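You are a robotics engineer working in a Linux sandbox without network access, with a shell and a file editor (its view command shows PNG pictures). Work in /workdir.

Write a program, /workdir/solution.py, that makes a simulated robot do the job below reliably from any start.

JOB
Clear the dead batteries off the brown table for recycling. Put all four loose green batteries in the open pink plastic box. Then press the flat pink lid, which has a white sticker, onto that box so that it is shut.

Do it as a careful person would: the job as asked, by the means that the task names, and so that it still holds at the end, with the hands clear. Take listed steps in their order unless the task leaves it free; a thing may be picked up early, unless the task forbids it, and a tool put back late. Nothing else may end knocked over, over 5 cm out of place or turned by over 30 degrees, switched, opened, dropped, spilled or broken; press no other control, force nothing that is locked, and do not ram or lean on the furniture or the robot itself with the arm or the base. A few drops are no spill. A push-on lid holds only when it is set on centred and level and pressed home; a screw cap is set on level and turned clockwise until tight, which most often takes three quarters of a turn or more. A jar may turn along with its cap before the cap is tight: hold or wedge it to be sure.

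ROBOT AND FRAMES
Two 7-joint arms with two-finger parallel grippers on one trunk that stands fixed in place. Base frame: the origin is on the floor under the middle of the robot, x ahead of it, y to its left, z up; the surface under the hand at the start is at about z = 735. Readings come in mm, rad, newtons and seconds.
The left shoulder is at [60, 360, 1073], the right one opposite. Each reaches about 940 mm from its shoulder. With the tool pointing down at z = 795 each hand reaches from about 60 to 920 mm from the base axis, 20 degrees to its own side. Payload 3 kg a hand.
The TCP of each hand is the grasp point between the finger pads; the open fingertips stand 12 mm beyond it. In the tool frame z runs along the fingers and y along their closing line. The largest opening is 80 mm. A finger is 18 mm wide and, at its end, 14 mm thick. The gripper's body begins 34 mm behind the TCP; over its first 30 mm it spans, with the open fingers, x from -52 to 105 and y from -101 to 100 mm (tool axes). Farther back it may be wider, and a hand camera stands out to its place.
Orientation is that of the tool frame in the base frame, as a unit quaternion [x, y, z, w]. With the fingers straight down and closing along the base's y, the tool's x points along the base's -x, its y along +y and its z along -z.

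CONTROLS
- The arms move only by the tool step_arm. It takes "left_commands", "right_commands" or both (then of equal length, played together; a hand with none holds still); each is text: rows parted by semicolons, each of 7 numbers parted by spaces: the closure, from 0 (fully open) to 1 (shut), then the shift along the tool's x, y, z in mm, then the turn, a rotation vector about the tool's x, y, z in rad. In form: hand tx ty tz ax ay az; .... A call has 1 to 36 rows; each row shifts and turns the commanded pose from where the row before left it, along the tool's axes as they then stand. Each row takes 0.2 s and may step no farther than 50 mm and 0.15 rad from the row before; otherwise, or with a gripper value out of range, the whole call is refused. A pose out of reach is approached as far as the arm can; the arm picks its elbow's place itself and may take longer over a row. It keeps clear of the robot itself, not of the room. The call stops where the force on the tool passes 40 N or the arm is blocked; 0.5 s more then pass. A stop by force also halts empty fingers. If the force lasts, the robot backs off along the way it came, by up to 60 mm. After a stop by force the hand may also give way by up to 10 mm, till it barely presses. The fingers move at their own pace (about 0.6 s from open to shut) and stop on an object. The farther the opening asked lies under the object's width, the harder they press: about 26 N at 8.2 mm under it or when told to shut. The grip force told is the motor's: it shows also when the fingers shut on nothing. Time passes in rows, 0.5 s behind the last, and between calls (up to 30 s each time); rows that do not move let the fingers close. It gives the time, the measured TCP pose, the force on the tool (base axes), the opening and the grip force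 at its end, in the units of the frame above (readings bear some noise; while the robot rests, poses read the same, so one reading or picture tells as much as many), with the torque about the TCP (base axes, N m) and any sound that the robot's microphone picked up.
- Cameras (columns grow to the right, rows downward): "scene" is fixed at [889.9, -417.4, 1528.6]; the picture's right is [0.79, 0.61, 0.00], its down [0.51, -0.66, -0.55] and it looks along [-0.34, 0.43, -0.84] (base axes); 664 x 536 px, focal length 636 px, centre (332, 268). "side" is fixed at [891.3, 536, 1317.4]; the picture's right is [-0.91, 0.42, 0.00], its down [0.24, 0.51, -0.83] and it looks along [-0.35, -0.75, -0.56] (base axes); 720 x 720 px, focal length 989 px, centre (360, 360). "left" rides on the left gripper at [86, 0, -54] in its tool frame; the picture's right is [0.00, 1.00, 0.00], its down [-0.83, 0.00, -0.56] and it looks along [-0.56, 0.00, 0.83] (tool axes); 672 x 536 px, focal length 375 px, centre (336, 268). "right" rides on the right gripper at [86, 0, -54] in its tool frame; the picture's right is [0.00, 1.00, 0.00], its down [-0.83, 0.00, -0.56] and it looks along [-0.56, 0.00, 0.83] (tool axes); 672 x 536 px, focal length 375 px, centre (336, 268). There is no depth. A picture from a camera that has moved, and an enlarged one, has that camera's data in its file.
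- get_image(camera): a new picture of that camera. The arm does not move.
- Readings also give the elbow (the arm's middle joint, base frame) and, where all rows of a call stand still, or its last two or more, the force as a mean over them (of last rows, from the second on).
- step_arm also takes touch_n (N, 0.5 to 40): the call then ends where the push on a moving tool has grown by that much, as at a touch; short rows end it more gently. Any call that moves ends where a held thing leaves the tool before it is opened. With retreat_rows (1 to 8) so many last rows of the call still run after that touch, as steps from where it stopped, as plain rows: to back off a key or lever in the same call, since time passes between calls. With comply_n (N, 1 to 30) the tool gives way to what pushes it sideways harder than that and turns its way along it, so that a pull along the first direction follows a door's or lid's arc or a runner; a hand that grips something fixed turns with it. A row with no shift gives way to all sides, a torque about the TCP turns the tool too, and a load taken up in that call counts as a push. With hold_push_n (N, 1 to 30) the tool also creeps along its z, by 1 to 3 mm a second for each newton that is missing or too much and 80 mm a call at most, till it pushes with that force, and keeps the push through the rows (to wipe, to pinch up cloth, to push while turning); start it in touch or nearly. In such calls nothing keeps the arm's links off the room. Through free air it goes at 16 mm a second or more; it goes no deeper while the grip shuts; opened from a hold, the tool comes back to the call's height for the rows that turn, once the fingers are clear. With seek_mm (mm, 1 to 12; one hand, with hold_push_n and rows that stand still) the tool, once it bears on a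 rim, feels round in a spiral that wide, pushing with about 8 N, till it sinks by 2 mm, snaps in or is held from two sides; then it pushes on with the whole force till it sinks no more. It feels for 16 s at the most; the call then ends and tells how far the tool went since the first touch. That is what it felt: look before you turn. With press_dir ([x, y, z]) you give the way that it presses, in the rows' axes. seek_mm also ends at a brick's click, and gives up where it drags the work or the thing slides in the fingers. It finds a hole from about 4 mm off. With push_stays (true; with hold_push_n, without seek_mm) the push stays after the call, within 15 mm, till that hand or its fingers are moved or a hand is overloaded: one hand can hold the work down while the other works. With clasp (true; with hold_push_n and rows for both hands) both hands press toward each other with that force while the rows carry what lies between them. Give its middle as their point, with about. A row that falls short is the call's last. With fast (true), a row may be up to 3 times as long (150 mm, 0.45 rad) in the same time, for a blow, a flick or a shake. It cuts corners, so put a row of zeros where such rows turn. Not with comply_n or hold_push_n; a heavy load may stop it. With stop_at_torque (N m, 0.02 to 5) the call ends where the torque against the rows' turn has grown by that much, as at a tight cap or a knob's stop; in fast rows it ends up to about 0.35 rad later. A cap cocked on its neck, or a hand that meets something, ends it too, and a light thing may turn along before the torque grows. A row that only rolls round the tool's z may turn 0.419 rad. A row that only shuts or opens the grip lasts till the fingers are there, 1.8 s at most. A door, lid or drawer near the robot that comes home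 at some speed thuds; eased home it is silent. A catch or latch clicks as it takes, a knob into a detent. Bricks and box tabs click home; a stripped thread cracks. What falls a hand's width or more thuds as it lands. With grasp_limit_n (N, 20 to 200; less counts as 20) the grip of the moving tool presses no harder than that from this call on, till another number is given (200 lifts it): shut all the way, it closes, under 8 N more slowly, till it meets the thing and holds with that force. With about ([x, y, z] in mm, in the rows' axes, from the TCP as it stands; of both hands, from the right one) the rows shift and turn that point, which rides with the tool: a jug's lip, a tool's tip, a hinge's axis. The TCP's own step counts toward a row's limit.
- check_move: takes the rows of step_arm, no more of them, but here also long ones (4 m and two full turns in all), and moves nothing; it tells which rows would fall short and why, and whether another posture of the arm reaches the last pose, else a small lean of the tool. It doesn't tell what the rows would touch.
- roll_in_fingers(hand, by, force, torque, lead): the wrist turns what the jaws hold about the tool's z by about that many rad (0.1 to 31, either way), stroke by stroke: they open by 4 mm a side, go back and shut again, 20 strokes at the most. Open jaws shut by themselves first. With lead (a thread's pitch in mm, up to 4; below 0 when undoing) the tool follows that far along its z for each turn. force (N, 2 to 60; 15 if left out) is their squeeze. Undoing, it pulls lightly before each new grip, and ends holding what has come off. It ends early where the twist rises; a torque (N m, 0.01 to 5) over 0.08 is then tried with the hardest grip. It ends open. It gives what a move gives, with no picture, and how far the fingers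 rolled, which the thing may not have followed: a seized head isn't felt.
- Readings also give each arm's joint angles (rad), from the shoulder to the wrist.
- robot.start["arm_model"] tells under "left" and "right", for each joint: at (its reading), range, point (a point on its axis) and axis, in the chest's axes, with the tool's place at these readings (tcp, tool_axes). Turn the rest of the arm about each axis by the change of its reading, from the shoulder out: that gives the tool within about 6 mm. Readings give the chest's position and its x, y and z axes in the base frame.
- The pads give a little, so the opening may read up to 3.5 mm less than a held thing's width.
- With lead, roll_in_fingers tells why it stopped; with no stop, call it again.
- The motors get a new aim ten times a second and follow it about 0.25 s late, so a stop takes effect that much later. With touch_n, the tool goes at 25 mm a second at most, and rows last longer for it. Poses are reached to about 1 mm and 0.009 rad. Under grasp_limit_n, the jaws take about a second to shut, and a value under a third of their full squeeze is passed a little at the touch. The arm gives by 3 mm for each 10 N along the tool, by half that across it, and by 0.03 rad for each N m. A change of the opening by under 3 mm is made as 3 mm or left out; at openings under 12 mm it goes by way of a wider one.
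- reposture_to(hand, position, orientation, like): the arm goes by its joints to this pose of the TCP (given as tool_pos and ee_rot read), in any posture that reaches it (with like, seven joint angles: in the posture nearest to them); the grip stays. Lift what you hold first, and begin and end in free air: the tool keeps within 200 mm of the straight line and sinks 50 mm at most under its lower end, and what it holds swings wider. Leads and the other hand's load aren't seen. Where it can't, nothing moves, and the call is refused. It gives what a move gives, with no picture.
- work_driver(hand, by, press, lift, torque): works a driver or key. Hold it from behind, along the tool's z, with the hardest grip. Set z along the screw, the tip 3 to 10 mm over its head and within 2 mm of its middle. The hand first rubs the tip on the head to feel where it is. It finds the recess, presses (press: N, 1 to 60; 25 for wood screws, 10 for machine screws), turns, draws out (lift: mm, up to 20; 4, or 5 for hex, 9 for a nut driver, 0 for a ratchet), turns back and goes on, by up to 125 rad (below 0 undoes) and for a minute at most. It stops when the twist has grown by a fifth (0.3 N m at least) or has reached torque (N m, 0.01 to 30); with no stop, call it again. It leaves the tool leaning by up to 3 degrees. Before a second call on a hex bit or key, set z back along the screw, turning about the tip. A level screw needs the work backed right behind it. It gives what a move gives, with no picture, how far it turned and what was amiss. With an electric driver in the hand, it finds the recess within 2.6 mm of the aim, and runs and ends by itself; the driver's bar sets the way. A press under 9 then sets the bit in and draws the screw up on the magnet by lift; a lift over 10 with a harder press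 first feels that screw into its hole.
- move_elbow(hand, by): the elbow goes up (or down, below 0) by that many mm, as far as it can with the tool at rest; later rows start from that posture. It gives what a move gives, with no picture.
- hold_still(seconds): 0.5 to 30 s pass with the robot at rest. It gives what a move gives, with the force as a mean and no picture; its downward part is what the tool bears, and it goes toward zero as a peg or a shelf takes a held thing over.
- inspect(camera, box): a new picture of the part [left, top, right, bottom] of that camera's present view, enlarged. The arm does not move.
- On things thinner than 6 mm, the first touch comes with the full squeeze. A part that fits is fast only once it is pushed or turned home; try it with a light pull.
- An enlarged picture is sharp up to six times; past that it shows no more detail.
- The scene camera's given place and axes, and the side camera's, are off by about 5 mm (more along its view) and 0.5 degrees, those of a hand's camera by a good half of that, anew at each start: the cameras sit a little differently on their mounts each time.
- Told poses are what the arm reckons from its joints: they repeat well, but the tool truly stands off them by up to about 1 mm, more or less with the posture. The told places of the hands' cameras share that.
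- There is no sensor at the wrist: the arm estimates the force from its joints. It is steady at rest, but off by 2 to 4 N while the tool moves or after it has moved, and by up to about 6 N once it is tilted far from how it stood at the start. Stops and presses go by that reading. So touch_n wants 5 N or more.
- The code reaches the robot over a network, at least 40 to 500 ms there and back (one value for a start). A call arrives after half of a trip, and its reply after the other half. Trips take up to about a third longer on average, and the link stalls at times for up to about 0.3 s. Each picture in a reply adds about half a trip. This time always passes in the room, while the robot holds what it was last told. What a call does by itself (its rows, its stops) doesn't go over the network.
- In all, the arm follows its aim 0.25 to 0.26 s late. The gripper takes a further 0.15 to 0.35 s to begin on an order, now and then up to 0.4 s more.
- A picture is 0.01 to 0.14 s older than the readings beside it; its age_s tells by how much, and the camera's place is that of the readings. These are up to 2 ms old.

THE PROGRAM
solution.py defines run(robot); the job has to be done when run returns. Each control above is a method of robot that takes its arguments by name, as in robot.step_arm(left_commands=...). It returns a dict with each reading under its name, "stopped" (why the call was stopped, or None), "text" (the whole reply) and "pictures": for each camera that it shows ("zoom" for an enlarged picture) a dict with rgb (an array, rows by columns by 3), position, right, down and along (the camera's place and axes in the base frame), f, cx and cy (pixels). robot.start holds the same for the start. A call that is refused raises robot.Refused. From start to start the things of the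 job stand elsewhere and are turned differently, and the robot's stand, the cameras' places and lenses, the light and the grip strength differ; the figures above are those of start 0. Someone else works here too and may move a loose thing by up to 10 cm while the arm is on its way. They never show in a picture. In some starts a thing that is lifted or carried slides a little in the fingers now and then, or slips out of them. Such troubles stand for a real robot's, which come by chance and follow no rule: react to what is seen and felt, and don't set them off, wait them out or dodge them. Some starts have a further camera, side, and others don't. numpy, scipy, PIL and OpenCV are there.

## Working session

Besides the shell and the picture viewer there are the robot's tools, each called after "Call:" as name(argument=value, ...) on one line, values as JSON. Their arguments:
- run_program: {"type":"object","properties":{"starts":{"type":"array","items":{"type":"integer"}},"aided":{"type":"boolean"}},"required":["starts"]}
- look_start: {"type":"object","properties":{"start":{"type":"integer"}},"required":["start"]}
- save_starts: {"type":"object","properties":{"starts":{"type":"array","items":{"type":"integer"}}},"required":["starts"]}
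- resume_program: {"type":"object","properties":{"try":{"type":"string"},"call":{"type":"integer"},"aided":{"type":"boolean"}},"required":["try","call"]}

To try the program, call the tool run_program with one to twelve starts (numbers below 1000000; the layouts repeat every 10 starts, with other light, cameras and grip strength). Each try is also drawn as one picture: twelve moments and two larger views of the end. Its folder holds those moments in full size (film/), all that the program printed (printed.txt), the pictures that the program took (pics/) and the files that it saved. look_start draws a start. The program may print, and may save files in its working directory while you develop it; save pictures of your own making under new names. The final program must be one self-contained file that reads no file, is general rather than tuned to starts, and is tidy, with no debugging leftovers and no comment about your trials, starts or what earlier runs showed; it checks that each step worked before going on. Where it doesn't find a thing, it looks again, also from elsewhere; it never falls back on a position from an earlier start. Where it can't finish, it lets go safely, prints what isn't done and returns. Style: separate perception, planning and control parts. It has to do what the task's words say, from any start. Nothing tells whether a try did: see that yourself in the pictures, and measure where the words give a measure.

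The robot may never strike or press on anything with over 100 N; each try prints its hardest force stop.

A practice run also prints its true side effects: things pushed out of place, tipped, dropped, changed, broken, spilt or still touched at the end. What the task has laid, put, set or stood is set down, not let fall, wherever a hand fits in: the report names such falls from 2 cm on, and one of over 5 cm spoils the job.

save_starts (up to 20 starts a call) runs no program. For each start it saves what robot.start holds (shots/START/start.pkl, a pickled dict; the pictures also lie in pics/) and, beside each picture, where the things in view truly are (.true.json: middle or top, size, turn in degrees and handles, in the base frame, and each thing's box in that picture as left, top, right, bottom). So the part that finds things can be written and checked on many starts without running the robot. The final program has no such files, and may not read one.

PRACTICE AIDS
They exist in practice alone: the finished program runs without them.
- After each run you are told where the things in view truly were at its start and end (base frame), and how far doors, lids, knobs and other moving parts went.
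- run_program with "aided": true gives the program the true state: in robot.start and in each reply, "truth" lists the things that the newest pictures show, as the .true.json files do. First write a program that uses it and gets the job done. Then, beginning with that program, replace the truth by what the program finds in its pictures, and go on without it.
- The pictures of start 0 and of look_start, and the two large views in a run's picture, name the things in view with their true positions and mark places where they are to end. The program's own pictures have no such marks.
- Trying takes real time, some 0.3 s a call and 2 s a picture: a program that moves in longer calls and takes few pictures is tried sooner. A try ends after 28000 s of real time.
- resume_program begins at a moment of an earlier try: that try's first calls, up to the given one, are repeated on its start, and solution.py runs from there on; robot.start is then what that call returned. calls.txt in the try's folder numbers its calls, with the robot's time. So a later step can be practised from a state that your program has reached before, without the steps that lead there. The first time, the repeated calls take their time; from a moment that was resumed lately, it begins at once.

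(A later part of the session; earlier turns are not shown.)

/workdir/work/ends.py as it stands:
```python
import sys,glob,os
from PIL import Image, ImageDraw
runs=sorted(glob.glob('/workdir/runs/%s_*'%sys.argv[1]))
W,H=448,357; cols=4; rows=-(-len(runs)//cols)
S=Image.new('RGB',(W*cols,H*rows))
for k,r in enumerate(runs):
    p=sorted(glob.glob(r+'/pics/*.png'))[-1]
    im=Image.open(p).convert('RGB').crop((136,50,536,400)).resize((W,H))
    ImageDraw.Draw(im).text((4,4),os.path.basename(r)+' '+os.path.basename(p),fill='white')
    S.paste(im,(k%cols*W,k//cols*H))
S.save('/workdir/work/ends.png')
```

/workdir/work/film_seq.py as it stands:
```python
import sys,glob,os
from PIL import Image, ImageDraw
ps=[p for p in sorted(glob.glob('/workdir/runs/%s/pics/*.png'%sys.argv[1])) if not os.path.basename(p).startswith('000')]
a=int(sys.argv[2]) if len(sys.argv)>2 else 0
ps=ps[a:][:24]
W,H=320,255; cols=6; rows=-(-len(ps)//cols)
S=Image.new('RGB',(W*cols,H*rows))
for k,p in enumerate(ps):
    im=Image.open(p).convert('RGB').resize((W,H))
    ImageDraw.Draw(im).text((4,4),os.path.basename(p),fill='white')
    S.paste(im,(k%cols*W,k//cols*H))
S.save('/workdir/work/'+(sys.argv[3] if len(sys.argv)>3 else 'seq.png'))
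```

View /workdir/work/seq.png

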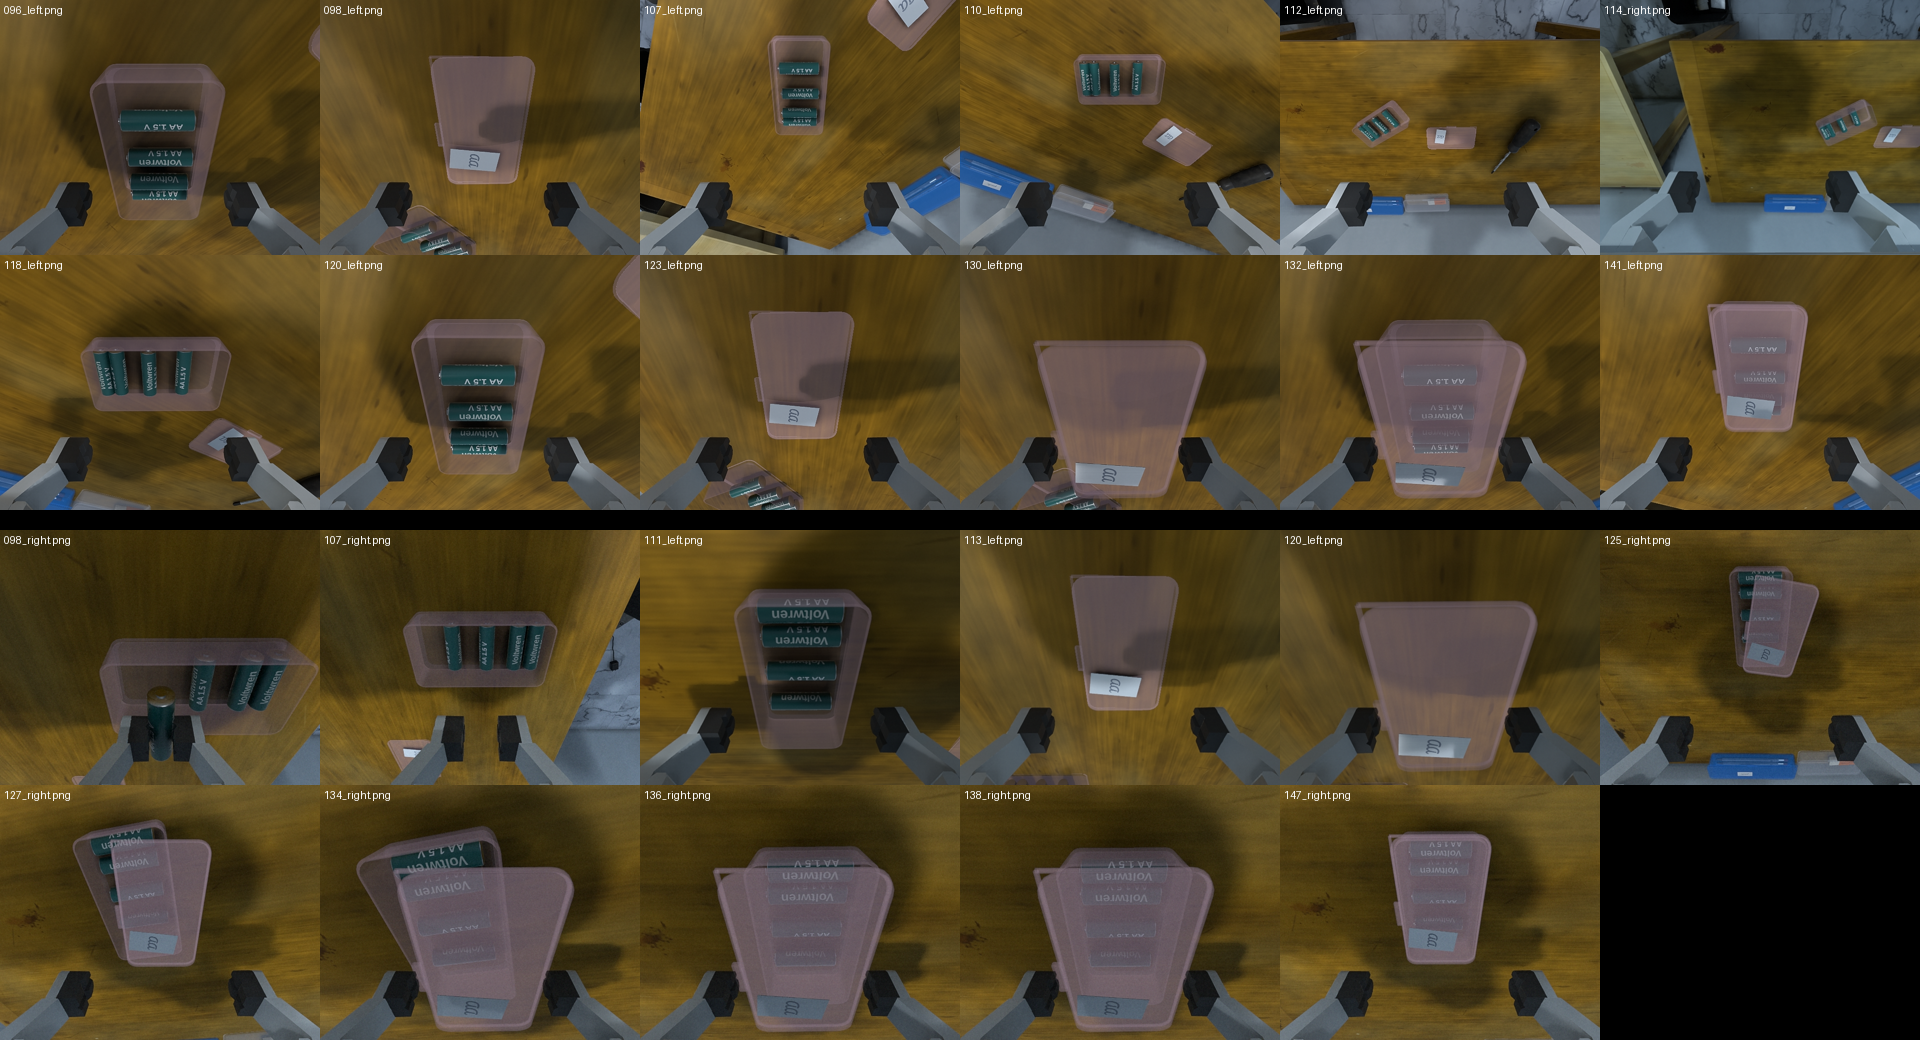

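Call:
run_program(starts=[20310,31421,42532,53643,64754,75865,86976,97087,108198,219209,330313,441428])

```text
start 20310: the program ran to its end; ended at 182 s after 105 calls; force stops 0; side effects: none; picture: runs/028_start20310/film.png
truly, at the start (base frame, mm): battery middle [647.0, -209.0, 742.0], turned -70.0 degrees; plastic box middle [756.0, -105.0, 751.0], turned 170.0 degrees; battery middle [641.0, 77.0, 742.0], turned -20.0 degrees; battery middle [783.0, -198.0, 742.0], turned -45.0 degrees; battery middle [595.0, -20.0, 742.0], turned -90.0 degrees; box lid middle [778.0, 100.0, 737.0], turned -90.0 degrees; cross screwdriver middle [800.0, 260.0, 750.0], turned -20.0 degrees
truly, at the end (base frame, mm): battery middle [808.0, -113.0, 746.0], turned 170.0 degrees; plastic box middle [758.0, -104.0, 751.0], turned 170.0 degrees; battery middle [771.0, -107.0, 746.0], turned -10.0 degrees; battery middle [733.0, -100.0, 746.0], turned -10.0 degrees; battery middle [790.0, -111.0, 746.0], turned -10.0 degrees
Done.

start 31421: the program ran to its end; ended at 188 s after 112 calls; force stops 0; side effects: none; picture: runs/028_start31421/film.png
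truly, at the start (base frame, mm): battery middle [547.0, -159.0, 742.0], turned -70.0 degrees; plastic box middle [787.0, -185.0, 751.0], turned -165.0 degrees; battery middle [541.0, 127.0, 742.0], turned -20.0 degrees; battery middle [683.0, -148.0, 742.0], turned -45.0 degrees; battery middle [495.0, 30.0, 742.0], turned -90.0 degrees; box lid middle [678.0, 150.0, 737.0], turned -90.0 degrees; cross screwdriver middle [700.0, 310.0, 750.0], turned -20.0 degrees
truly, at the end (base frame, mm): battery middle [755.0, -190.0, 746.0], turned -162.0 degrees; plastic box middle [789.0, -182.0, 751.0], turned -164.0 degrees; battery middle [812.0, -174.0, 746.0], turned 17.0 degrees; battery middle [787.0, -179.0, 746.0], turned 17.0 degrees; battery middle [769.0, -186.0, 746.0], turned -162.0 degrees; cross screwdriver middle [700.0, 310.0, 750.0], turned -20.0 degrees
Done.

start 42532: the program ran to its end; ended at 140 s after 93 calls; force stops 0; side effects: none; picture: runs/028_start42532/film.png
truly, at the start (base frame, mm): battery middle [546.0, -159.0, 742.0], turned -70.0 degrees; plastic box middle [580.0, -23.0, 751.0], turned -94.0 degrees; battery middle [541.0, 126.0, 742.0], turned -20.0 degrees; battery middle [683.0, -148.0, 742.0], turned -45.0 degrees; battery middle [495.0, 30.0, 742.0], turned -90.0 degrees; box lid middle [678.0, 150.0, 737.0], turned -90.0 degrees; cross screwdriver middle [700.0, 310.0, 750.0], turned -20.0 degrees
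truly, at the end (base frame, mm): battery middle [578.0, -72.0, 746.0], turned -94.0 degrees; plastic box middle [581.0, -22.0, 751.0], turned -94.0 degrees; battery middle [582.0, 5.0, 746.0], turned -94.0 degrees; battery middle [580.0, -31.0, 746.0], turned -94.0 degrees; battery middle [578.0, -58.0, 746.0], turned 86.0 degrees; cross screwdriver middle [700.0, 310.0, 750.0], turned -20.0 degrees
Done.

start 53643: the program ran to its end; ended at 174 s after 106 calls; force stops 0; side effects: none; picture: runs/028_start53643/film.png
truly, at the start (base frame, mm): battery middle [596.0, -209.0, 742.0], turned -70.0 degrees; plastic box middle [828.0, 118.0, 751.0], turned 87.0 degrees; battery middle [591.0, 76.0, 742.0], turned -20.0 degrees; battery middle [733.0, -198.0, 742.0], turned -45.0 degrees; battery middle [545.0, -20.0, 742.0], turned -90.0 degrees; cross screwdriver middle [750.0, 260.0, 750.0], turned -20.0 degrees; box lid middle [728.0, 100.0, 737.0], turned -90.0 degrees; box lid middle [986.0, -156.0, 768.0], turned -91.0 degrees; pencil middle [978.0, -156.0, 743.0], turned -91.0 degrees; plastic box middle [988.0, -156.0, 751.0], turned -91.0 degrees; pencil middle [996.0, -156.0, 743.0], turned -91.0 degrees
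truly, at the end (base frame, mm): battery middle [832.0, 119.0, 746.0], turned -93.0 degrees; plastic box middle [829.0, 118.0, 751.0], turned 86.0 degrees; battery middle [830.0, 77.0, 746.0], turned -93.0 degrees; battery middle [833.0, 144.0, 746.0], turned -93.0 degrees; battery middle [829.0, 95.0, 746.0], turned -93.0 degrees; cross screwdriver middle [750.0, 260.0, 750.0], turned -20.0 degrees
Done.

start 64754: the program ran to its end; ended at 151 s after 93 calls; force stops 0; side effects: none; picture: runs/028_start64754/film.png
truly, at the start (base frame, mm): battery middle [596.0, -159.0, 742.0], turned -70.0 degrees; plastic box middle [608.0, -73.0, 751.0], turned -23.0 degrees; battery middle [591.0, 126.0, 742.0], turned -20.0 degrees; battery middle [733.0, -148.0, 742.0], turned -45.0 degrees; battery middle [545.0, 30.0, 742.0], turned -90.0 degrees; cross screwdriver middle [750.0, 310.0, 750.0], turned -20.0 degrees; box lid middle [728.0, 150.0, 737.0], turned -90.0 degrees
truly, at the end (base frame, mm): battery middle [656.0, -93.0, 746.0], turned -23.0 degrees; plastic box middle [609.0, -73.0, 751.0], turned -23.0 degrees; battery middle [585.0, -63.0, 746.0], turned -23.0 degrees; battery middle [625.0, -80.0, 746.0], turned -23.0 degrees; battery middle [643.0, -88.0, 746.0], turned 157.0 degrees; cross screwdriver middle [750.0, 310.0, 750.0], turned -20.0 degrees
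Done.

start 75865: the program ran to its end; ended at 152 s after 94 calls; force stops 0; side effects: none; picture: runs/028_start75865/film.png
truly, at the start (base frame, mm): battery middle [596.0, -109.0, 742.0], turned -70.0 degrees; plastic box middle [662.0, 33.0, 751.0], turned 123.0 degrees; battery middle [591.0, 176.0, 742.0], turned -20.0 degrees; battery middle [733.0, -98.0, 742.0], turned -45.0 degrees; battery middle [545.0, 80.0, 742.0], turned -90.0 degrees; cross screwdriver middle [750.0, 360.0, 750.0], turned -20.0 degrees; box lid middle [728.0, 200.0, 737.0], turned -90.0 degrees
truly, at the end (base frame, mm): battery middle [666.0, 29.0, 746.0], turned -57.0 degrees; plastic box middle [662.0, 33.0, 751.0], turned 123.0 degrees; battery middle [679.0, 6.0, 746.0], turned -58.0 degrees; battery middle [647.0, 54.0, 746.0], turned -57.0 degrees; battery middle [690.0, -9.0, 746.0], turned -57.0 degrees; cross screwdriver middle [750.0, 360.0, 750.0], turned -20.0 degrees
Done.

start 86976: the program ran to its end; ended at 165 s after 93 calls; force stops 0; side effects: none; picture: runs/028_start86976/film.png
truly, at the start (base frame, mm): battery middle [596.0, -159.0, 742.0], turned -70.0 degrees; plastic box middle [618.0, -88.0, 751.0], turned 0.0 degrees; battery middle [591.0, 126.0, 742.0], turned -20.0 degrees; battery middle [733.0, -148.0, 742.0], turned -45.0 degrees; battery middle [545.0, 30.0, 742.0], turned -90.0 degrees; cross screwdriver middle [750.0, 310.0, 750.0], turned -20.0 degrees; box lid middle [728.0, 150.0, 737.0], turned -90.0 degrees
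truly, at the end (base frame, mm): battery middle [570.0, -88.0, 746.0], turned 180.0 degrees; plastic box middle [618.0, -88.0, 751.0], turned 0.0 degrees; battery middle [645.0, -89.0, 746.0], turned 0.0 degrees; battery middle [604.0, -87.0, 746.0], turned -1.0 degrees; battery middle [584.0, -88.0, 746.0], turned 180.0 degrees; cross screwdriver middle [750.0, 310.0, 750.0], turned -20.0 degrees; box lid middle [618.0, -90.0, 768.0], turned 0.0 degrees
Done.

start 97087: the program ran to its end; ended at 171 s after 92 calls; force stops 0; side effects: none; picture: runs/028_start97087/film.png
truly, at the start (base frame, mm): battery middle [546.0, -109.0, 742.0], turned -70.0 degrees; plastic box middle [632.0, 22.0, 751.0], turned -144.0 degrees; battery middle [541.0, 176.0, 742.0], turned -20.0 degrees; battery middle [683.0, -98.0, 742.0], turned -45.0 degrees; battery middle [495.0, 80.0, 742.0], turned -90.0 degrees; cross screwdriver middle [700.0, 360.0, 750.0], turned -20.0 degrees; box lid middle [678.0, 200.0, 737.0], turned -90.0 degrees
truly, at the end (base frame, mm): battery middle [629.0, 18.0, 746.0], turned -143.0 degrees; plastic box middle [633.0, 21.0, 751.0], turned -144.0 degrees; battery middle [592.0, -9.0, 746.0], turned 36.0 degrees; battery middle [655.0, 36.0, 746.0], turned 36.0 degrees; battery middle [604.0, 0.0, 746.0], turned -143.0 degrees; cross screwdriver middle [700.0, 360.0, 750.0], turned -20.0 degrees
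Done.

start 108198: the program ran to its end; ended at 170 s after 102 calls; force stops 0; side effects: none; picture: runs/028_start108198/film.png
truly, at the start (base frame, mm): battery middle [546.0, -159.0, 742.0], turned -70.0 degrees; plastic box middle [780.0, -6.0, 751.0], turned 65.0 degrees; battery middle [541.0, 126.0, 742.0], turned -20.0 degrees; battery middle [683.0, -148.0, 742.0], turned -45.0 degrees; battery middle [495.0, 30.0, 742.0], turned -90.0 degrees; box lid middle [678.0, 150.0, 737.0], turned -90.0 degrees; cross screwdriver middle [700.0, 310.0, 750.0], turned -20.0 degrees; box lid middle [926.0, 76.0, 763.0], turned -88.0 degrees; eraser middle [928.0, 110.0, 745.0], turned -84.0 degrees; plastic box middle [928.0, 76.0, 748.0], turned -88.0 degrees
truly, at the end (base frame, mm): battery middle [752.0, -9.0, 746.0], turned 65.0 degrees; plastic box middle [761.0, 10.0, 751.0], turned 65.0 degrees; battery middle [741.0, -35.0, 746.0], turned -115.0 degrees; battery middle [771.0, 34.0, 746.0], turned -115.0 degrees; battery middle [746.0, -22.0, 746.0], turned -115.0 degrees; cross screwdriver middle [700.0, 310.0, 750.0], turned -20.0 degrees
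Done.

start 219209: the program ran to its end; ended at 195 s after 93 calls; force stops 0; side effects: none; picture: runs/028_start219209/film.png
truly, at the start (base frame, mm): battery middle [596.0, -159.0, 742.0], turned -70.0 degrees; plastic box middle [724.0, 17.0, 751.0], turned -126.0 degrees; battery middle [591.0, 126.0, 742.0], turned -20.0 degrees; battery middle [733.0, -148.0, 742.0], turned -45.0 degrees; battery middle [545.0, 30.0, 742.0], turned -90.0 degrees; cross screwdriver middle [750.0, 310.0, 750.0], turned -20.0 degrees; box lid middle [728.0, 150.0, 737.0], turned -90.0 degrees
truly, at the end (base frame, mm): battery middle [696.0, -20.0, 746.0], turned -125.0 degrees; plastic box middle [725.0, 18.0, 751.0], turned -126.0 degrees; battery middle [741.0, 43.0, 746.0], turned -125.0 degrees; battery middle [722.0, 16.0, 746.0], turned -124.0 degrees; battery middle [706.0, -8.0, 746.0], turned -125.0 degrees; cross screwdriver middle [750.0, 310.0, 750.0], turned -20.0 degrees
Done.

start 330313: the program ran to its end; ended at 181 s after 106 calls; force stops 0; side effects: none; picture: runs/028_start330313/film.png
truly, at the start (base frame, mm): battery middle [596.0, -209.0, 742.0], turned -70.0 degrees; plastic box middle [828.0, 118.0, 751.0], turned 87.0 degrees; battery middle [591.0, 76.0, 742.0], turned -20.0 degrees; battery middle [733.0, -198.0, 742.0], turned -45.0 degrees; battery middle [545.0, -20.0, 742.0], turned -90.0 degrees; cross screwdriver middle [750.0, 260.0, 750.0], turned -20.0 degrees; box lid middle [728.0, 100.0, 737.0], turned -90.0 degrees
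truly, at the end (base frame, mm): battery middle [830.0, 101.0, 746.0], turned 86.0 degrees; plastic box middle [829.0, 116.0, 751.0], turned 86.0 degrees; battery middle [830.0, 69.0, 746.0], turned 86.0 degrees; battery middle [833.0, 143.0, 746.0], turned -93.0 degrees; battery middle [829.0, 84.0, 746.0], turned 86.0 degrees; cross screwdriver middle [750.0, 260.0, 750.0], turned -20.0 degrees
Done.

start 441428: the program ran to its end; ended at 161 s after 102 calls; force stops 0; side effects: none; picture: runs/028_start441428/film.png
truly, at the start (base frame, mm): battery middle [546.0, -159.0, 742.0], turned -70.0 degrees; plastic box middle [780.0, -6.0, 751.0], turned 65.0 degrees; battery middle [541.0, 126.0, 742.0], turned -20.0 degrees; battery middle [683.0, -148.0, 742.0], turned -45.0 degrees; battery middle [495.0, 30.0, 742.0], turned -90.0 degrees; box lid middle [678.0, 150.0, 737.0], turned -90.0 degrees; cross screwdriver middle [700.0, 310.0, 750.0], turned -20.0 degrees
truly, at the end (base frame, mm): battery middle [756.0, -1.0, 746.0], turned -115.0 degrees; plastic box middle [760.0, 5.0, 751.0], turned 65.0 degrees; battery middle [736.0, -40.0, 746.0], turned -115.0 degrees; battery middle [770.0, 29.0, 746.0], turned -115.0 degrees; battery middle [743.0, -28.0, 746.0], turned 65.0 degrees; cross screwdriver middle [700.0, 310.0, 750.0], turned -20.0 degrees
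Done.
```

```bash
cd /workdir/work && python ends.py 028
```

```text
(no output)
```

View /workdir/work/ends.png

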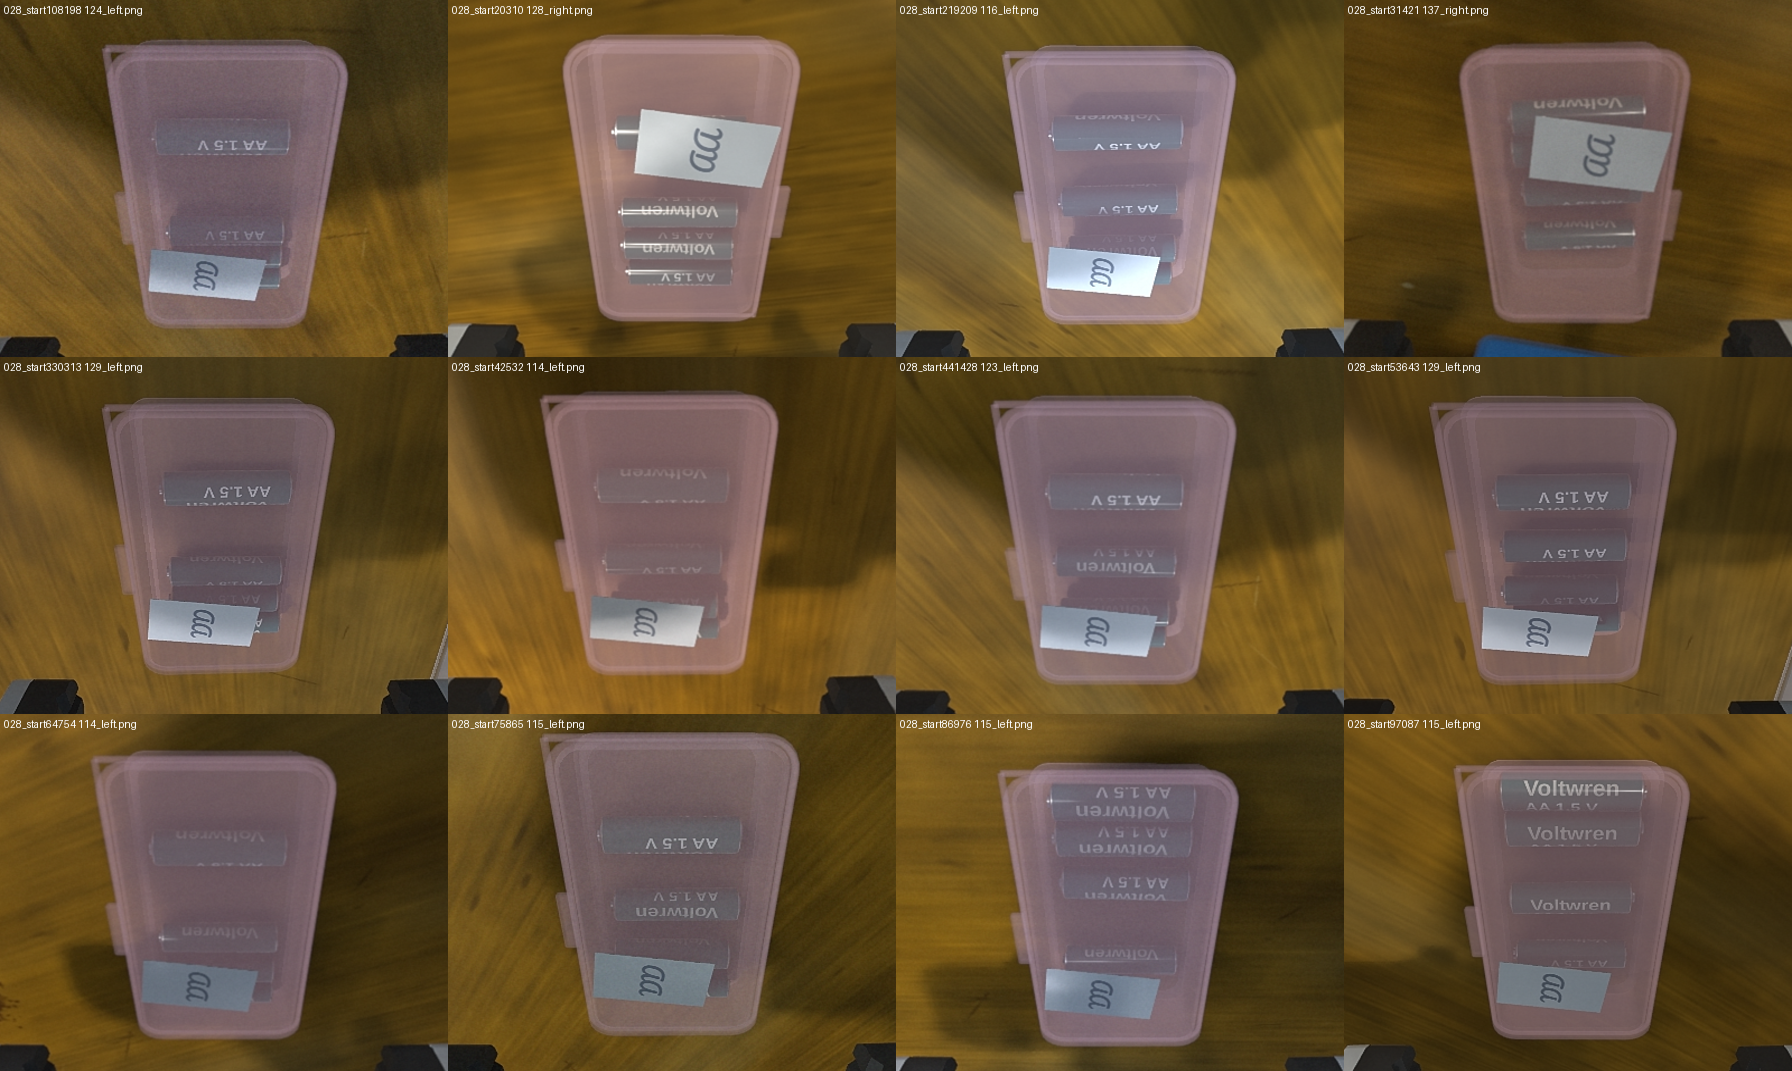

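Call:
run_program(starts=[500,611,722,833,944,2055,3166,4277,5388,6499,7504,8616])

```text
start 500: the program ran to its end; ended at 180 s after 105 calls; force stops 0; side effects: none; picture: runs/029_start500/film.png
truly, at the start (base frame, mm): battery middle [646.0, -209.0, 742.0], turned -70.0 degrees; plastic box middle [756.0, -105.0, 751.0], turned 170.0 degrees; battery middle [641.0, 76.0, 742.0], turned -20.0 degrees; battery middle [783.0, -198.0, 742.0], turned -45.0 degrees; battery middle [595.0, -20.0, 742.0], turned -90.0 degrees; cross screwdriver middle [800.0, 260.0, 750.0], turned -20.0 degrees; box lid middle [778.0, 100.0, 737.0], turned -90.0 degrees
truly, at the end (base frame, mm): battery middle [808.0, -113.0, 746.0], turned -9.0 degrees; plastic box middle [758.0, -104.0, 751.0], turned 170.0 degrees; battery middle [776.0, -108.0, 746.0], turned -10.0 degrees; battery middle [733.0, -101.0, 746.0], turned -9.0 degrees; battery middle [791.0, -109.0, 746.0], turned 171.0 degrees
Done.

start 611: the program ran to its end; ended at 217 s after 109 calls; force stops 0; side effects: none; picture: runs/029_start611/film.png
truly, at the start (base frame, mm): battery middle [547.0, -159.0, 742.0], turned -70.0 degrees; plastic box middle [787.0, -185.0, 751.0], turned -165.0 degrees; battery middle [541.0, 127.0, 742.0], turned -20.0 degrees; battery middle [683.0, -148.0, 742.0], turned -45.0 degrees; battery middle [495.0, 30.0, 742.0], turned -90.0 degrees; box lid middle [678.0, 150.0, 737.0], turned -90.0 degrees; cross screwdriver middle [700.0, 310.0, 750.0], turned -20.0 degrees; box lid middle [926.0, 76.0, 763.0], turned -88.0 degrees; eraser middle [928.0, 110.0, 745.0], turned -84.0 degrees; plastic box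 middle [928.0, 76.0, 748.0], turned -88.0 degrees
truly, at the end (base frame, mm): battery middle [738.0, -198.0, 746.0], turned 15.0 degrees; plastic box middle [787.0, -185.0, 751.0], turned -165.0 degrees; battery middle [812.0, -179.0, 746.0], turned 15.0 degrees; battery middle [776.0, -188.0, 746.0], turned 15.0 degrees; battery middle [752.0, -195.0, 746.0], turned -165.0 degrees; cross screwdriver middle [700.0, 310.0, 750.0], turned -20.0 degrees
Done.

start 722: the program ran to its end; ended at 149 s after 93 calls; force stops 1, the hardest at 40 N; side effects: none; picture: runs/029_start722/film.png
truly, at the start (base frame, mm): battery middle [547.0, -159.0, 742.0], turned -70.0 degrees; plastic box middle [580.0, -23.0, 751.0], turned -94.0 degrees; battery middle [541.0, 127.0, 742.0], turned -20.0 degrees; battery middle [683.0, -148.0, 742.0], turned -45.0 degrees; battery middle [495.0, 30.0, 742.0], turned -90.0 degrees; box lid middle [678.0, 150.0, 737.0], turned -90.0 degrees; cross screwdriver middle [700.0, 310.0, 750.0], turned -20.0 degrees
truly, at the end (base frame, mm): battery middle [578.0, -74.0, 746.0], turned 86.0 degrees; plastic box middle [580.0, -23.0, 751.0], turned -94.0 degrees; battery middle [581.0, 3.0, 746.0], turned -94.0 degrees; battery middle [577.0, -28.0, 746.0], turned -93.0 degrees; battery middle [577.0, -58.0, 746.0], turned -94.0 degrees; cross screwdriver middle [700.0, 310.0, 750.0], turned -20.0 degrees
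Done.

start 833: the program ran to its end; ended at 180 s after 106 calls; force stops 0; side effects: none; picture: runs/029_start833/film.png
truly, at the start (base frame, mm): battery middle [597.0, -209.0, 742.0], turned -70.0 degrees; plastic box middle [828.0, 118.0, 751.0], turned 87.0 degrees; battery middle [591.0, 77.0, 742.0], turned -20.0 degrees; battery middle [733.0, -198.0, 742.0], turned -45.0 degrees; battery middle [545.0, -20.0, 742.0], turned -90.0 degrees; cross screwdriver middle [750.0, 260.0, 750.0], turned -20.0 degrees; box lid middle [728.0, 100.0, 737.0], turned -90.0 degrees; box lid middle [986.0, -156.0, 768.0], turned -91.0 degrees
truly, at the end (base frame, mm): battery middle [829.0, 118.0, 746.0], turned -93.0 degrees; plastic box middle [829.0, 119.0, 751.0], turned 87.0 degrees; battery middle [828.0, 81.0, 746.0], turned -93.0 degrees; battery middle [831.0, 143.0, 746.0], turned -93.0 degrees; battery middle [830.0, 100.0, 746.0], turned -93.0 degrees; cross screwdriver middle [750.0, 260.0, 750.0], turned -20.0 degrees
Done.

start 944: the program ran to its end; ended at 148 s after 93 calls; force stops 0; side effects: none; picture: runs/029_start944/film.png
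truly, at the start (base frame, mm): battery middle [596.0, -159.0, 742.0], turned -70.0 degrees; plastic box middle [608.0, -73.0, 751.0], turned -23.0 degrees; battery middle [591.0, 126.0, 742.0], turned -20.0 degrees; battery middle [733.0, -148.0, 742.0], turned -45.0 degrees; battery middle [545.0, 30.0, 742.0], turned -90.0 degrees; box lid middle [728.0, 150.0, 737.0], turned -90.0 degrees; cross screwdriver middle [750.0, 310.0, 750.0], turned -20.0 degrees
truly, at the end (base frame, mm): battery middle [655.0, -93.0, 746.0], turned -23.0 degrees; plastic box middle [608.0, -73.0, 751.0], turned -23.0 degrees; battery middle [585.0, -63.0, 746.0], turned -23.0 degrees; battery middle [625.0, -81.0, 746.0], turned -23.0 degrees; battery middle [642.0, -88.0, 746.0], turned -23.0 degrees; cross screwdriver middle [750.0, 310.0, 750.0], turned -20.0 degrees
Done.

start 2055: the program ran to its end; ended at 156 s after 94 calls; force stops 0; side effects: none; picture: runs/029_start2055/film.png
truly, at the start (base frame, mm): battery middle [596.0, -109.0, 742.0], turned -70.0 degrees; plastic box middle [662.0, 33.0, 751.0], turned 123.0 degrees; battery middle [591.0, 176.0, 742.0], turned -20.0 degrees; battery middle [733.0, -98.0, 742.0], turned -45.0 degrees; battery middle [545.0, 80.0, 742.0], turned -90.0 degrees; cross screwdriver middle [750.0, 360.0, 750.0], turned -20.0 degrees; box lid middle [728.0, 200.0, 737.0], turned -90.0 degrees
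truly, at the end (base frame, mm): battery middle [666.0, 25.0, 746.0], turned -57.0 degrees; plastic box middle [663.0, 32.0, 751.0], turned 123.0 degrees; battery middle [683.0, 2.0, 746.0], turned -57.0 degrees; battery middle [648.0, 54.0, 746.0], turned -57.0 degrees; battery middle [689.0, -11.0, 746.0], turned -57.0 degrees; cross screwdriver middle [750.0, 360.0, 750.0], turned -20.0 degrees
Done.

start 3166: the program ran to its end; ended at 151 s after 93 calls; force stops 0; side effects: none; picture: runs/029_start3166/film.png
truly, at the start (base frame, mm): battery middle [596.0, -159.0, 742.0], turned -70.0 degrees; plastic box middle [618.0, -88.0, 751.0], turned 0.0 degrees; battery middle [591.0, 126.0, 742.0], turned -20.0 degrees; battery middle [733.0, -148.0, 742.0], turned -45.0 degrees; battery middle [545.0, 30.0, 742.0], turned -90.0 degrees; cross screwdriver middle [750.0, 310.0, 750.0], turned -20.0 degrees; box lid middle [728.0, 150.0, 737.0], turned -90.0 degrees
truly, at the end (base frame, mm): battery middle [571.0, -87.0, 746.0], turned 0.0 degrees; plastic box middle [619.0, -88.0, 751.0], turned 0.0 degrees; battery middle [645.0, -88.0, 746.0], turned 0.0 degrees; battery middle [603.0, -88.0, 746.0], turned -1.0 degrees; battery middle [587.0, -87.0, 746.0], turned -180.0 degrees; cross screwdriver middle [750.0, 310.0, 750.0], turned -20.0 degrees; box lid middle [619.0, -90.0, 768.0], turned 0.0 degrees
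Done.

start 4277: the program ran to its end; ended at 184 s after 92 calls; force stops 0; side effects: none; picture: runs/029_start4277/film.png
truly, at the start (base frame, mm): battery middle [546.0, -109.0, 742.0], turned -70.0 degrees; plastic box middle [632.0, 22.0, 751.0], turned -144.0 degrees; battery middle [541.0, 176.0, 742.0], turned -20.0 degrees; battery middle [683.0, -98.0, 742.0], turned -45.0 degrees; battery middle [495.0, 80.0, 742.0], turned -90.0 degrees; cross screwdriver middle [700.0, 360.0, 750.0], turned -20.0 degrees; box lid middle [678.0, 200.0, 737.0], turned -90.0 degrees; eraser middle [928.0, 160.0, 745.0], turned -84.0 degrees; box lid middle [926.0, 126.0, 763.0], turned -88.0 degrees
truly, at the end (base frame, mm): battery middle [627.0, 18.0, 746.0], turned -144.0 degrees; plastic box middle [633.0, 22.0, 751.0], turned -144.0 degrees; battery middle [592.0, -9.0, 746.0], turned -144.0 degrees; battery middle [654.0, 37.0, 746.0], turned 37.0 degrees; battery middle [605.0, 2.0, 746.0], turned -144.0 degrees; cross screwdriver middle [700.0, 360.0, 750.0], turned -20.0 degrees
Done.

start 5388: the program ran to its end; ended at 236 s after 141 calls; force stops 0; side effects: none; picture: runs/029_start5388/film.png
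truly, at the start (base frame, mm): battery middle [546.0, -159.0, 742.0], turned -70.0 degrees; plastic box middle [780.0, -6.0, 751.0], turned 65.0 degrees; battery middle [541.0, 126.0, 742.0], turned -20.0 degrees; battery middle [683.0, -148.0, 742.0], turned -45.0 degrees; battery middle [495.0, 30.0, 742.0], turned -90.0 degrees; cross screwdriver middle [700.0, 310.0, 750.0], turned -20.0 degrees; box lid middle [678.0, 150.0, 737.0], turned -90.0 degrees
truly, at the end (base frame, mm): battery middle [761.0, 6.0, 746.0], turned -115.0 degrees; plastic box middle [764.0, 11.0, 751.0], turned 65.0 degrees; battery middle [743.0, -35.0, 746.0], turned -115.0 degrees; battery middle [775.0, 35.0, 746.0], turned -115.0 degrees; battery middle [749.0, -19.0, 746.0], turned -115.0 degrees; cross screwdriver middle [700.0, 310.0, 750.0], turned -20.0 degrees
Looking again, because something slipped out of the left hand.
Looking again, because something slipped out of the left hand.
Done.

start 6499: the program ran to its end; ended at 154 s after 93 calls; force stops 0; side effects: none; picture: runs/029_start6499/film.png
truly, at the start (base frame, mm): battery middle [597.0, -159.0, 742.0], turned -70.0 degrees; plastic box middle [724.0, 17.0, 751.0], turned -126.0 degrees; battery middle [591.0, 127.0, 742.0], turned -20.0 degrees; battery middle [733.0, -148.0, 742.0], turned -45.0 degrees; battery middle [545.0, 30.0, 742.0], turned -90.0 degrees; cross screwdriver middle [750.0, 310.0, 750.0], turned -20.0 degrees; box lid middle [728.0, 150.0, 737.0], turned -90.0 degrees
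truly, at the end (base frame, mm): battery middle [713.0, -2.0, 746.0], turned 54.0 degrees; plastic box middle [726.0, 17.0, 751.0], turned -126.0 degrees; battery middle [743.0, 40.0, 746.0], turned -126.0 degrees; battery middle [734.0, 27.0, 746.0], turned 54.0 degrees; battery middle [722.0, 13.0, 746.0], turned -126.0 degrees
Done.

start 7504: the program ran to its end; ended at 176 s after 93 calls; force stops 0; side effects: none; picture: runs/029_start7504/film.png
truly, at the start (base frame, mm): battery middle [597.0, -159.0, 742.0], turned -70.0 degrees; plastic box middle [608.0, -73.0, 751.0], turned -23.0 degrees; battery middle [591.0, 127.0, 742.0], turned -20.0 degrees; battery middle [733.0, -148.0, 742.0], turned -45.0 degrees; battery middle [545.0, 30.0, 742.0], turned -90.0 degrees; box lid middle [728.0, 150.0, 737.0], turned -90.0 degrees; cross screwdriver middle [750.0, 310.0, 750.0], turned -20.0 degrees
truly, at the end (base frame, mm): battery middle [656.0, -92.0, 746.0], turned 157.0 degrees; plastic box middle [609.0, -73.0, 751.0], turned -23.0 degrees; battery middle [585.0, -63.0, 746.0], turned -23.0 degrees; battery middle [625.0, -80.0, 746.0], turned -23.0 degrees; battery middle [643.0, -87.0, 746.0], turned 157.0 degrees; cross screwdriver middle [750.0, 310.0, 750.0], turned -20.0 degrees
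Done.

start 8616: the program ran to its end; ended at 181 s after 93 calls; force stops 0; side effects: none; picture: runs/029_start8616/film.png
truly, at the start (base frame, mm): battery middle [596.0, -159.0, 742.0], turned -70.0 degrees; plastic box middle [618.0, -88.0, 751.0], turned 0.0 degrees; battery middle [591.0, 126.0, 742.0], turned -20.0 degrees; battery middle [733.0, -148.0, 742.0], turned -45.0 degrees; battery middle [545.0, 30.0, 742.0], turned -90.0 degrees; box lid middle [728.0, 150.0, 737.0], turned -90.0 degrees; cross screwdriver middle [750.0, 310.0, 750.0], turned -20.0 degrees
truly, at the end (base frame, mm): battery middle [580.0, -86.0, 746.0], turned -179.0 degrees; plastic box middle [618.0, -88.0, 751.0], turned 0.0 degrees; battery middle [645.0, -88.0, 746.0], turned 0.0 degrees; battery middle [614.0, -88.0, 746.0], turned 1.0 degrees; battery middle [596.0, -87.0, 746.0], turned -179.0 degrees; cross screwdriver middle [750.0, 310.0, 750.0], turned -20.0 degrees; box lid middle [618.0, -90.0, 768.0], turned 0.0 degrees
Done.
```

```bash
cd /workdir/work && python ends.py 029 && python film_seq.py 029_start5388 16 && cd .. && cmp solution.py runs/029_start722/solution.py && cmp solution.py runs/027_start1000/solution.py && echo same; cat runs/029_start722/printed.txt; grep -v "step_arm$\|get_image$" runs/029_start722/calls.txt | head; paste -sd' ' runs/029_start722/calls.txt | sed 's/ s step_arm/,/g; s/ s get_image/ IMG,/g'
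```

```text
same
Done.
1 1.4, 2 1.6 IMG, 3 3.9, 4 4.0 IMG, 5 7.4, 6 9.9, 7 10.0 IMG, 8 11.3, 9 15.2, 10 16.1, 11 17.3, 12 18.9, 13 20.7, 14 20.9 IMG, 15 22.2, 16 26.9, 17 27.7, 18 28.9, 19 30.4, 20 31.6, 21 31.9 IMG, 22 33.8, 23 34.0 IMG, 24 35.2, 25 39.5, 26 40.3, 27 41.5, 28 43.0, 29 44.4, 30 44.5 IMG, 31 45.8, 32 50.2, 33 51.0, 34 53.1, 35 54.6, 36 56.1, 37 57.3, 38 57.5 IMG, 39 60.1, 40 60.2 IMG, 41 61.4, 42 65.8, 43 66.7, 44 67.9, 45 69.4, 46 71.6, 47 71.7 IMG, 48 73.0, 49 77.5, 50 78.3, 51 80.2, 52 81.4, 53 82.9, 54 84.1, 55 84.2 IMG, 56 87.5, 57 87.6 IMG, 58 88.9, 59 93.2, 60 94.0, 61 95.2, 62 96.7, 63 99.5, 64 99.7 IMG, 65 100.9, 66 105.7, 67 106.5, 68 107.8, 69 109.2, 70 110.4, 71 110.6 IMG, 72 114.6, 73 118.6, 74 118.8 IMG, 75 121.1, 76 121.3 IMG, 77 122.6, 78 126.7, 79 127.5, 80 129.1, 81 130.6, 82 130.7 IMG, 83 132.9, 84 133.1 IMG, 85 134.2, 86 137.1, 87 139.7, 88 140.5, 89 141.7, 90 143.0, 91 144.2, 92 144.3 IMG, 93 148.6,
```

View /workdir/work/ends.png

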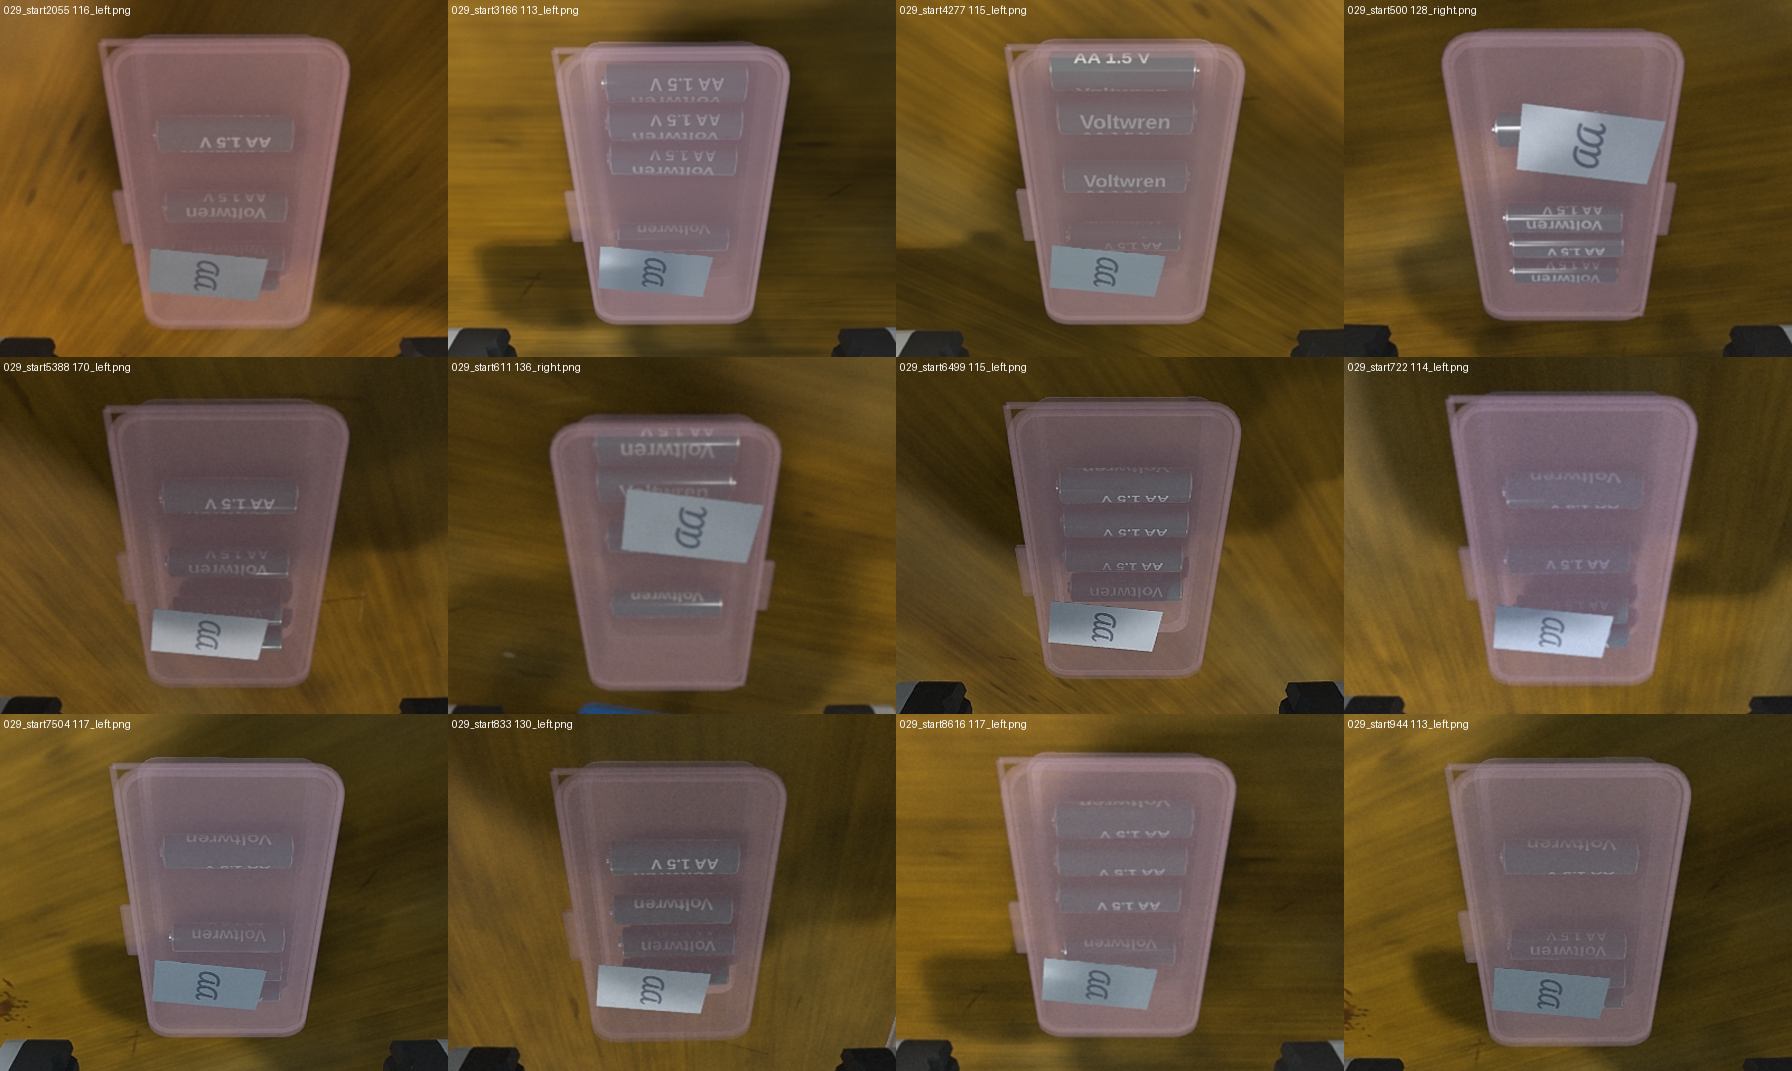

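View /workdir/work/seq.png

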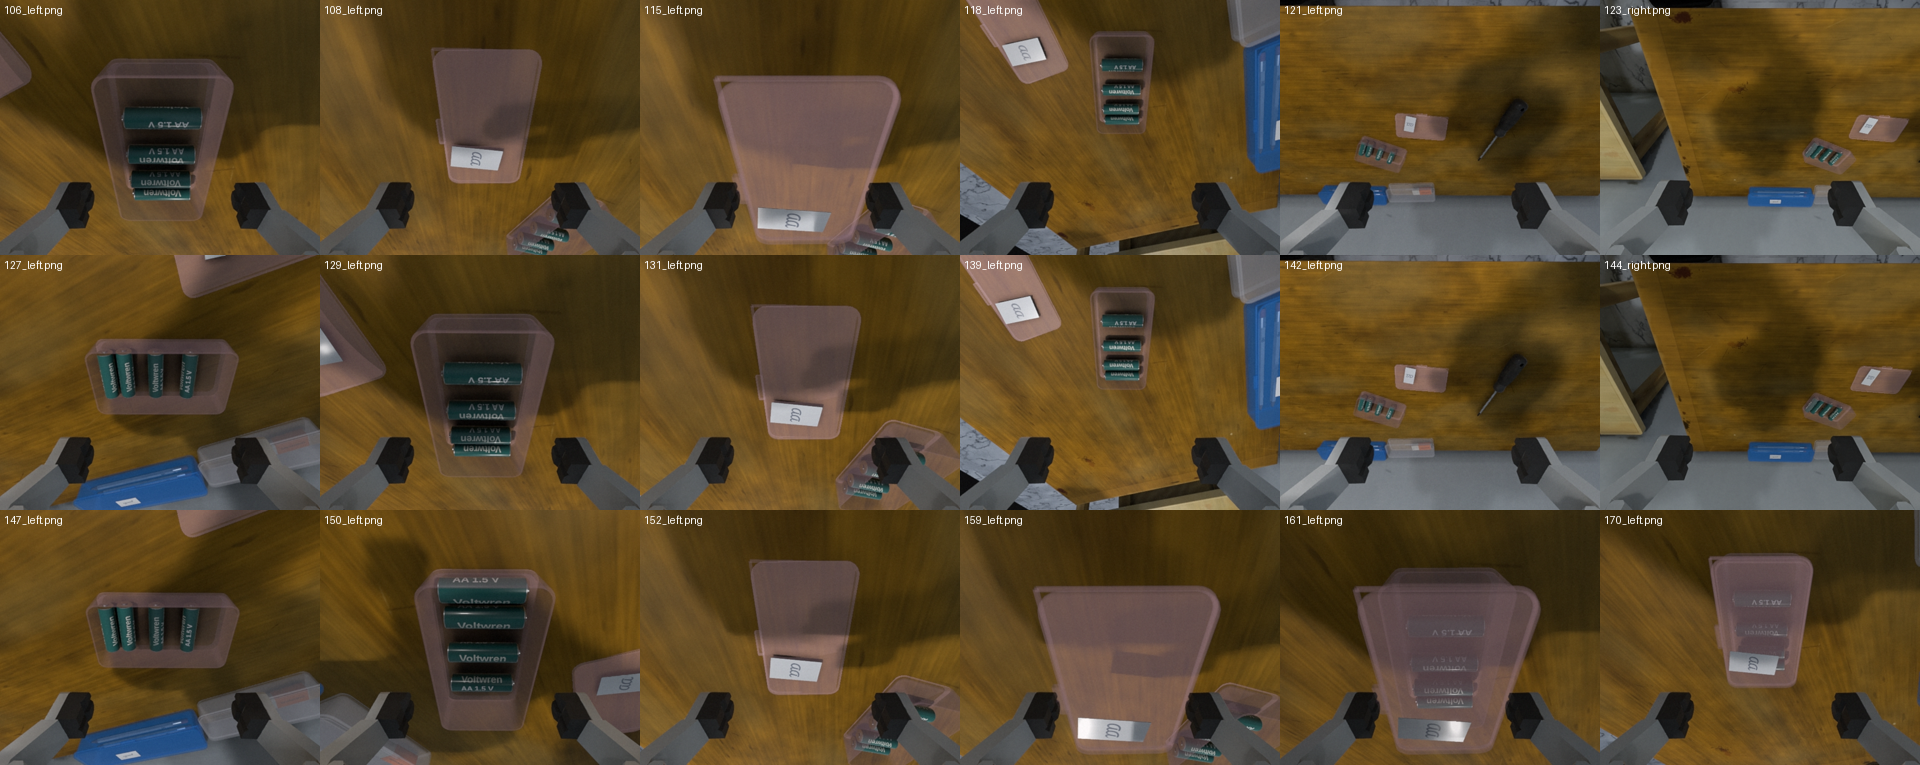

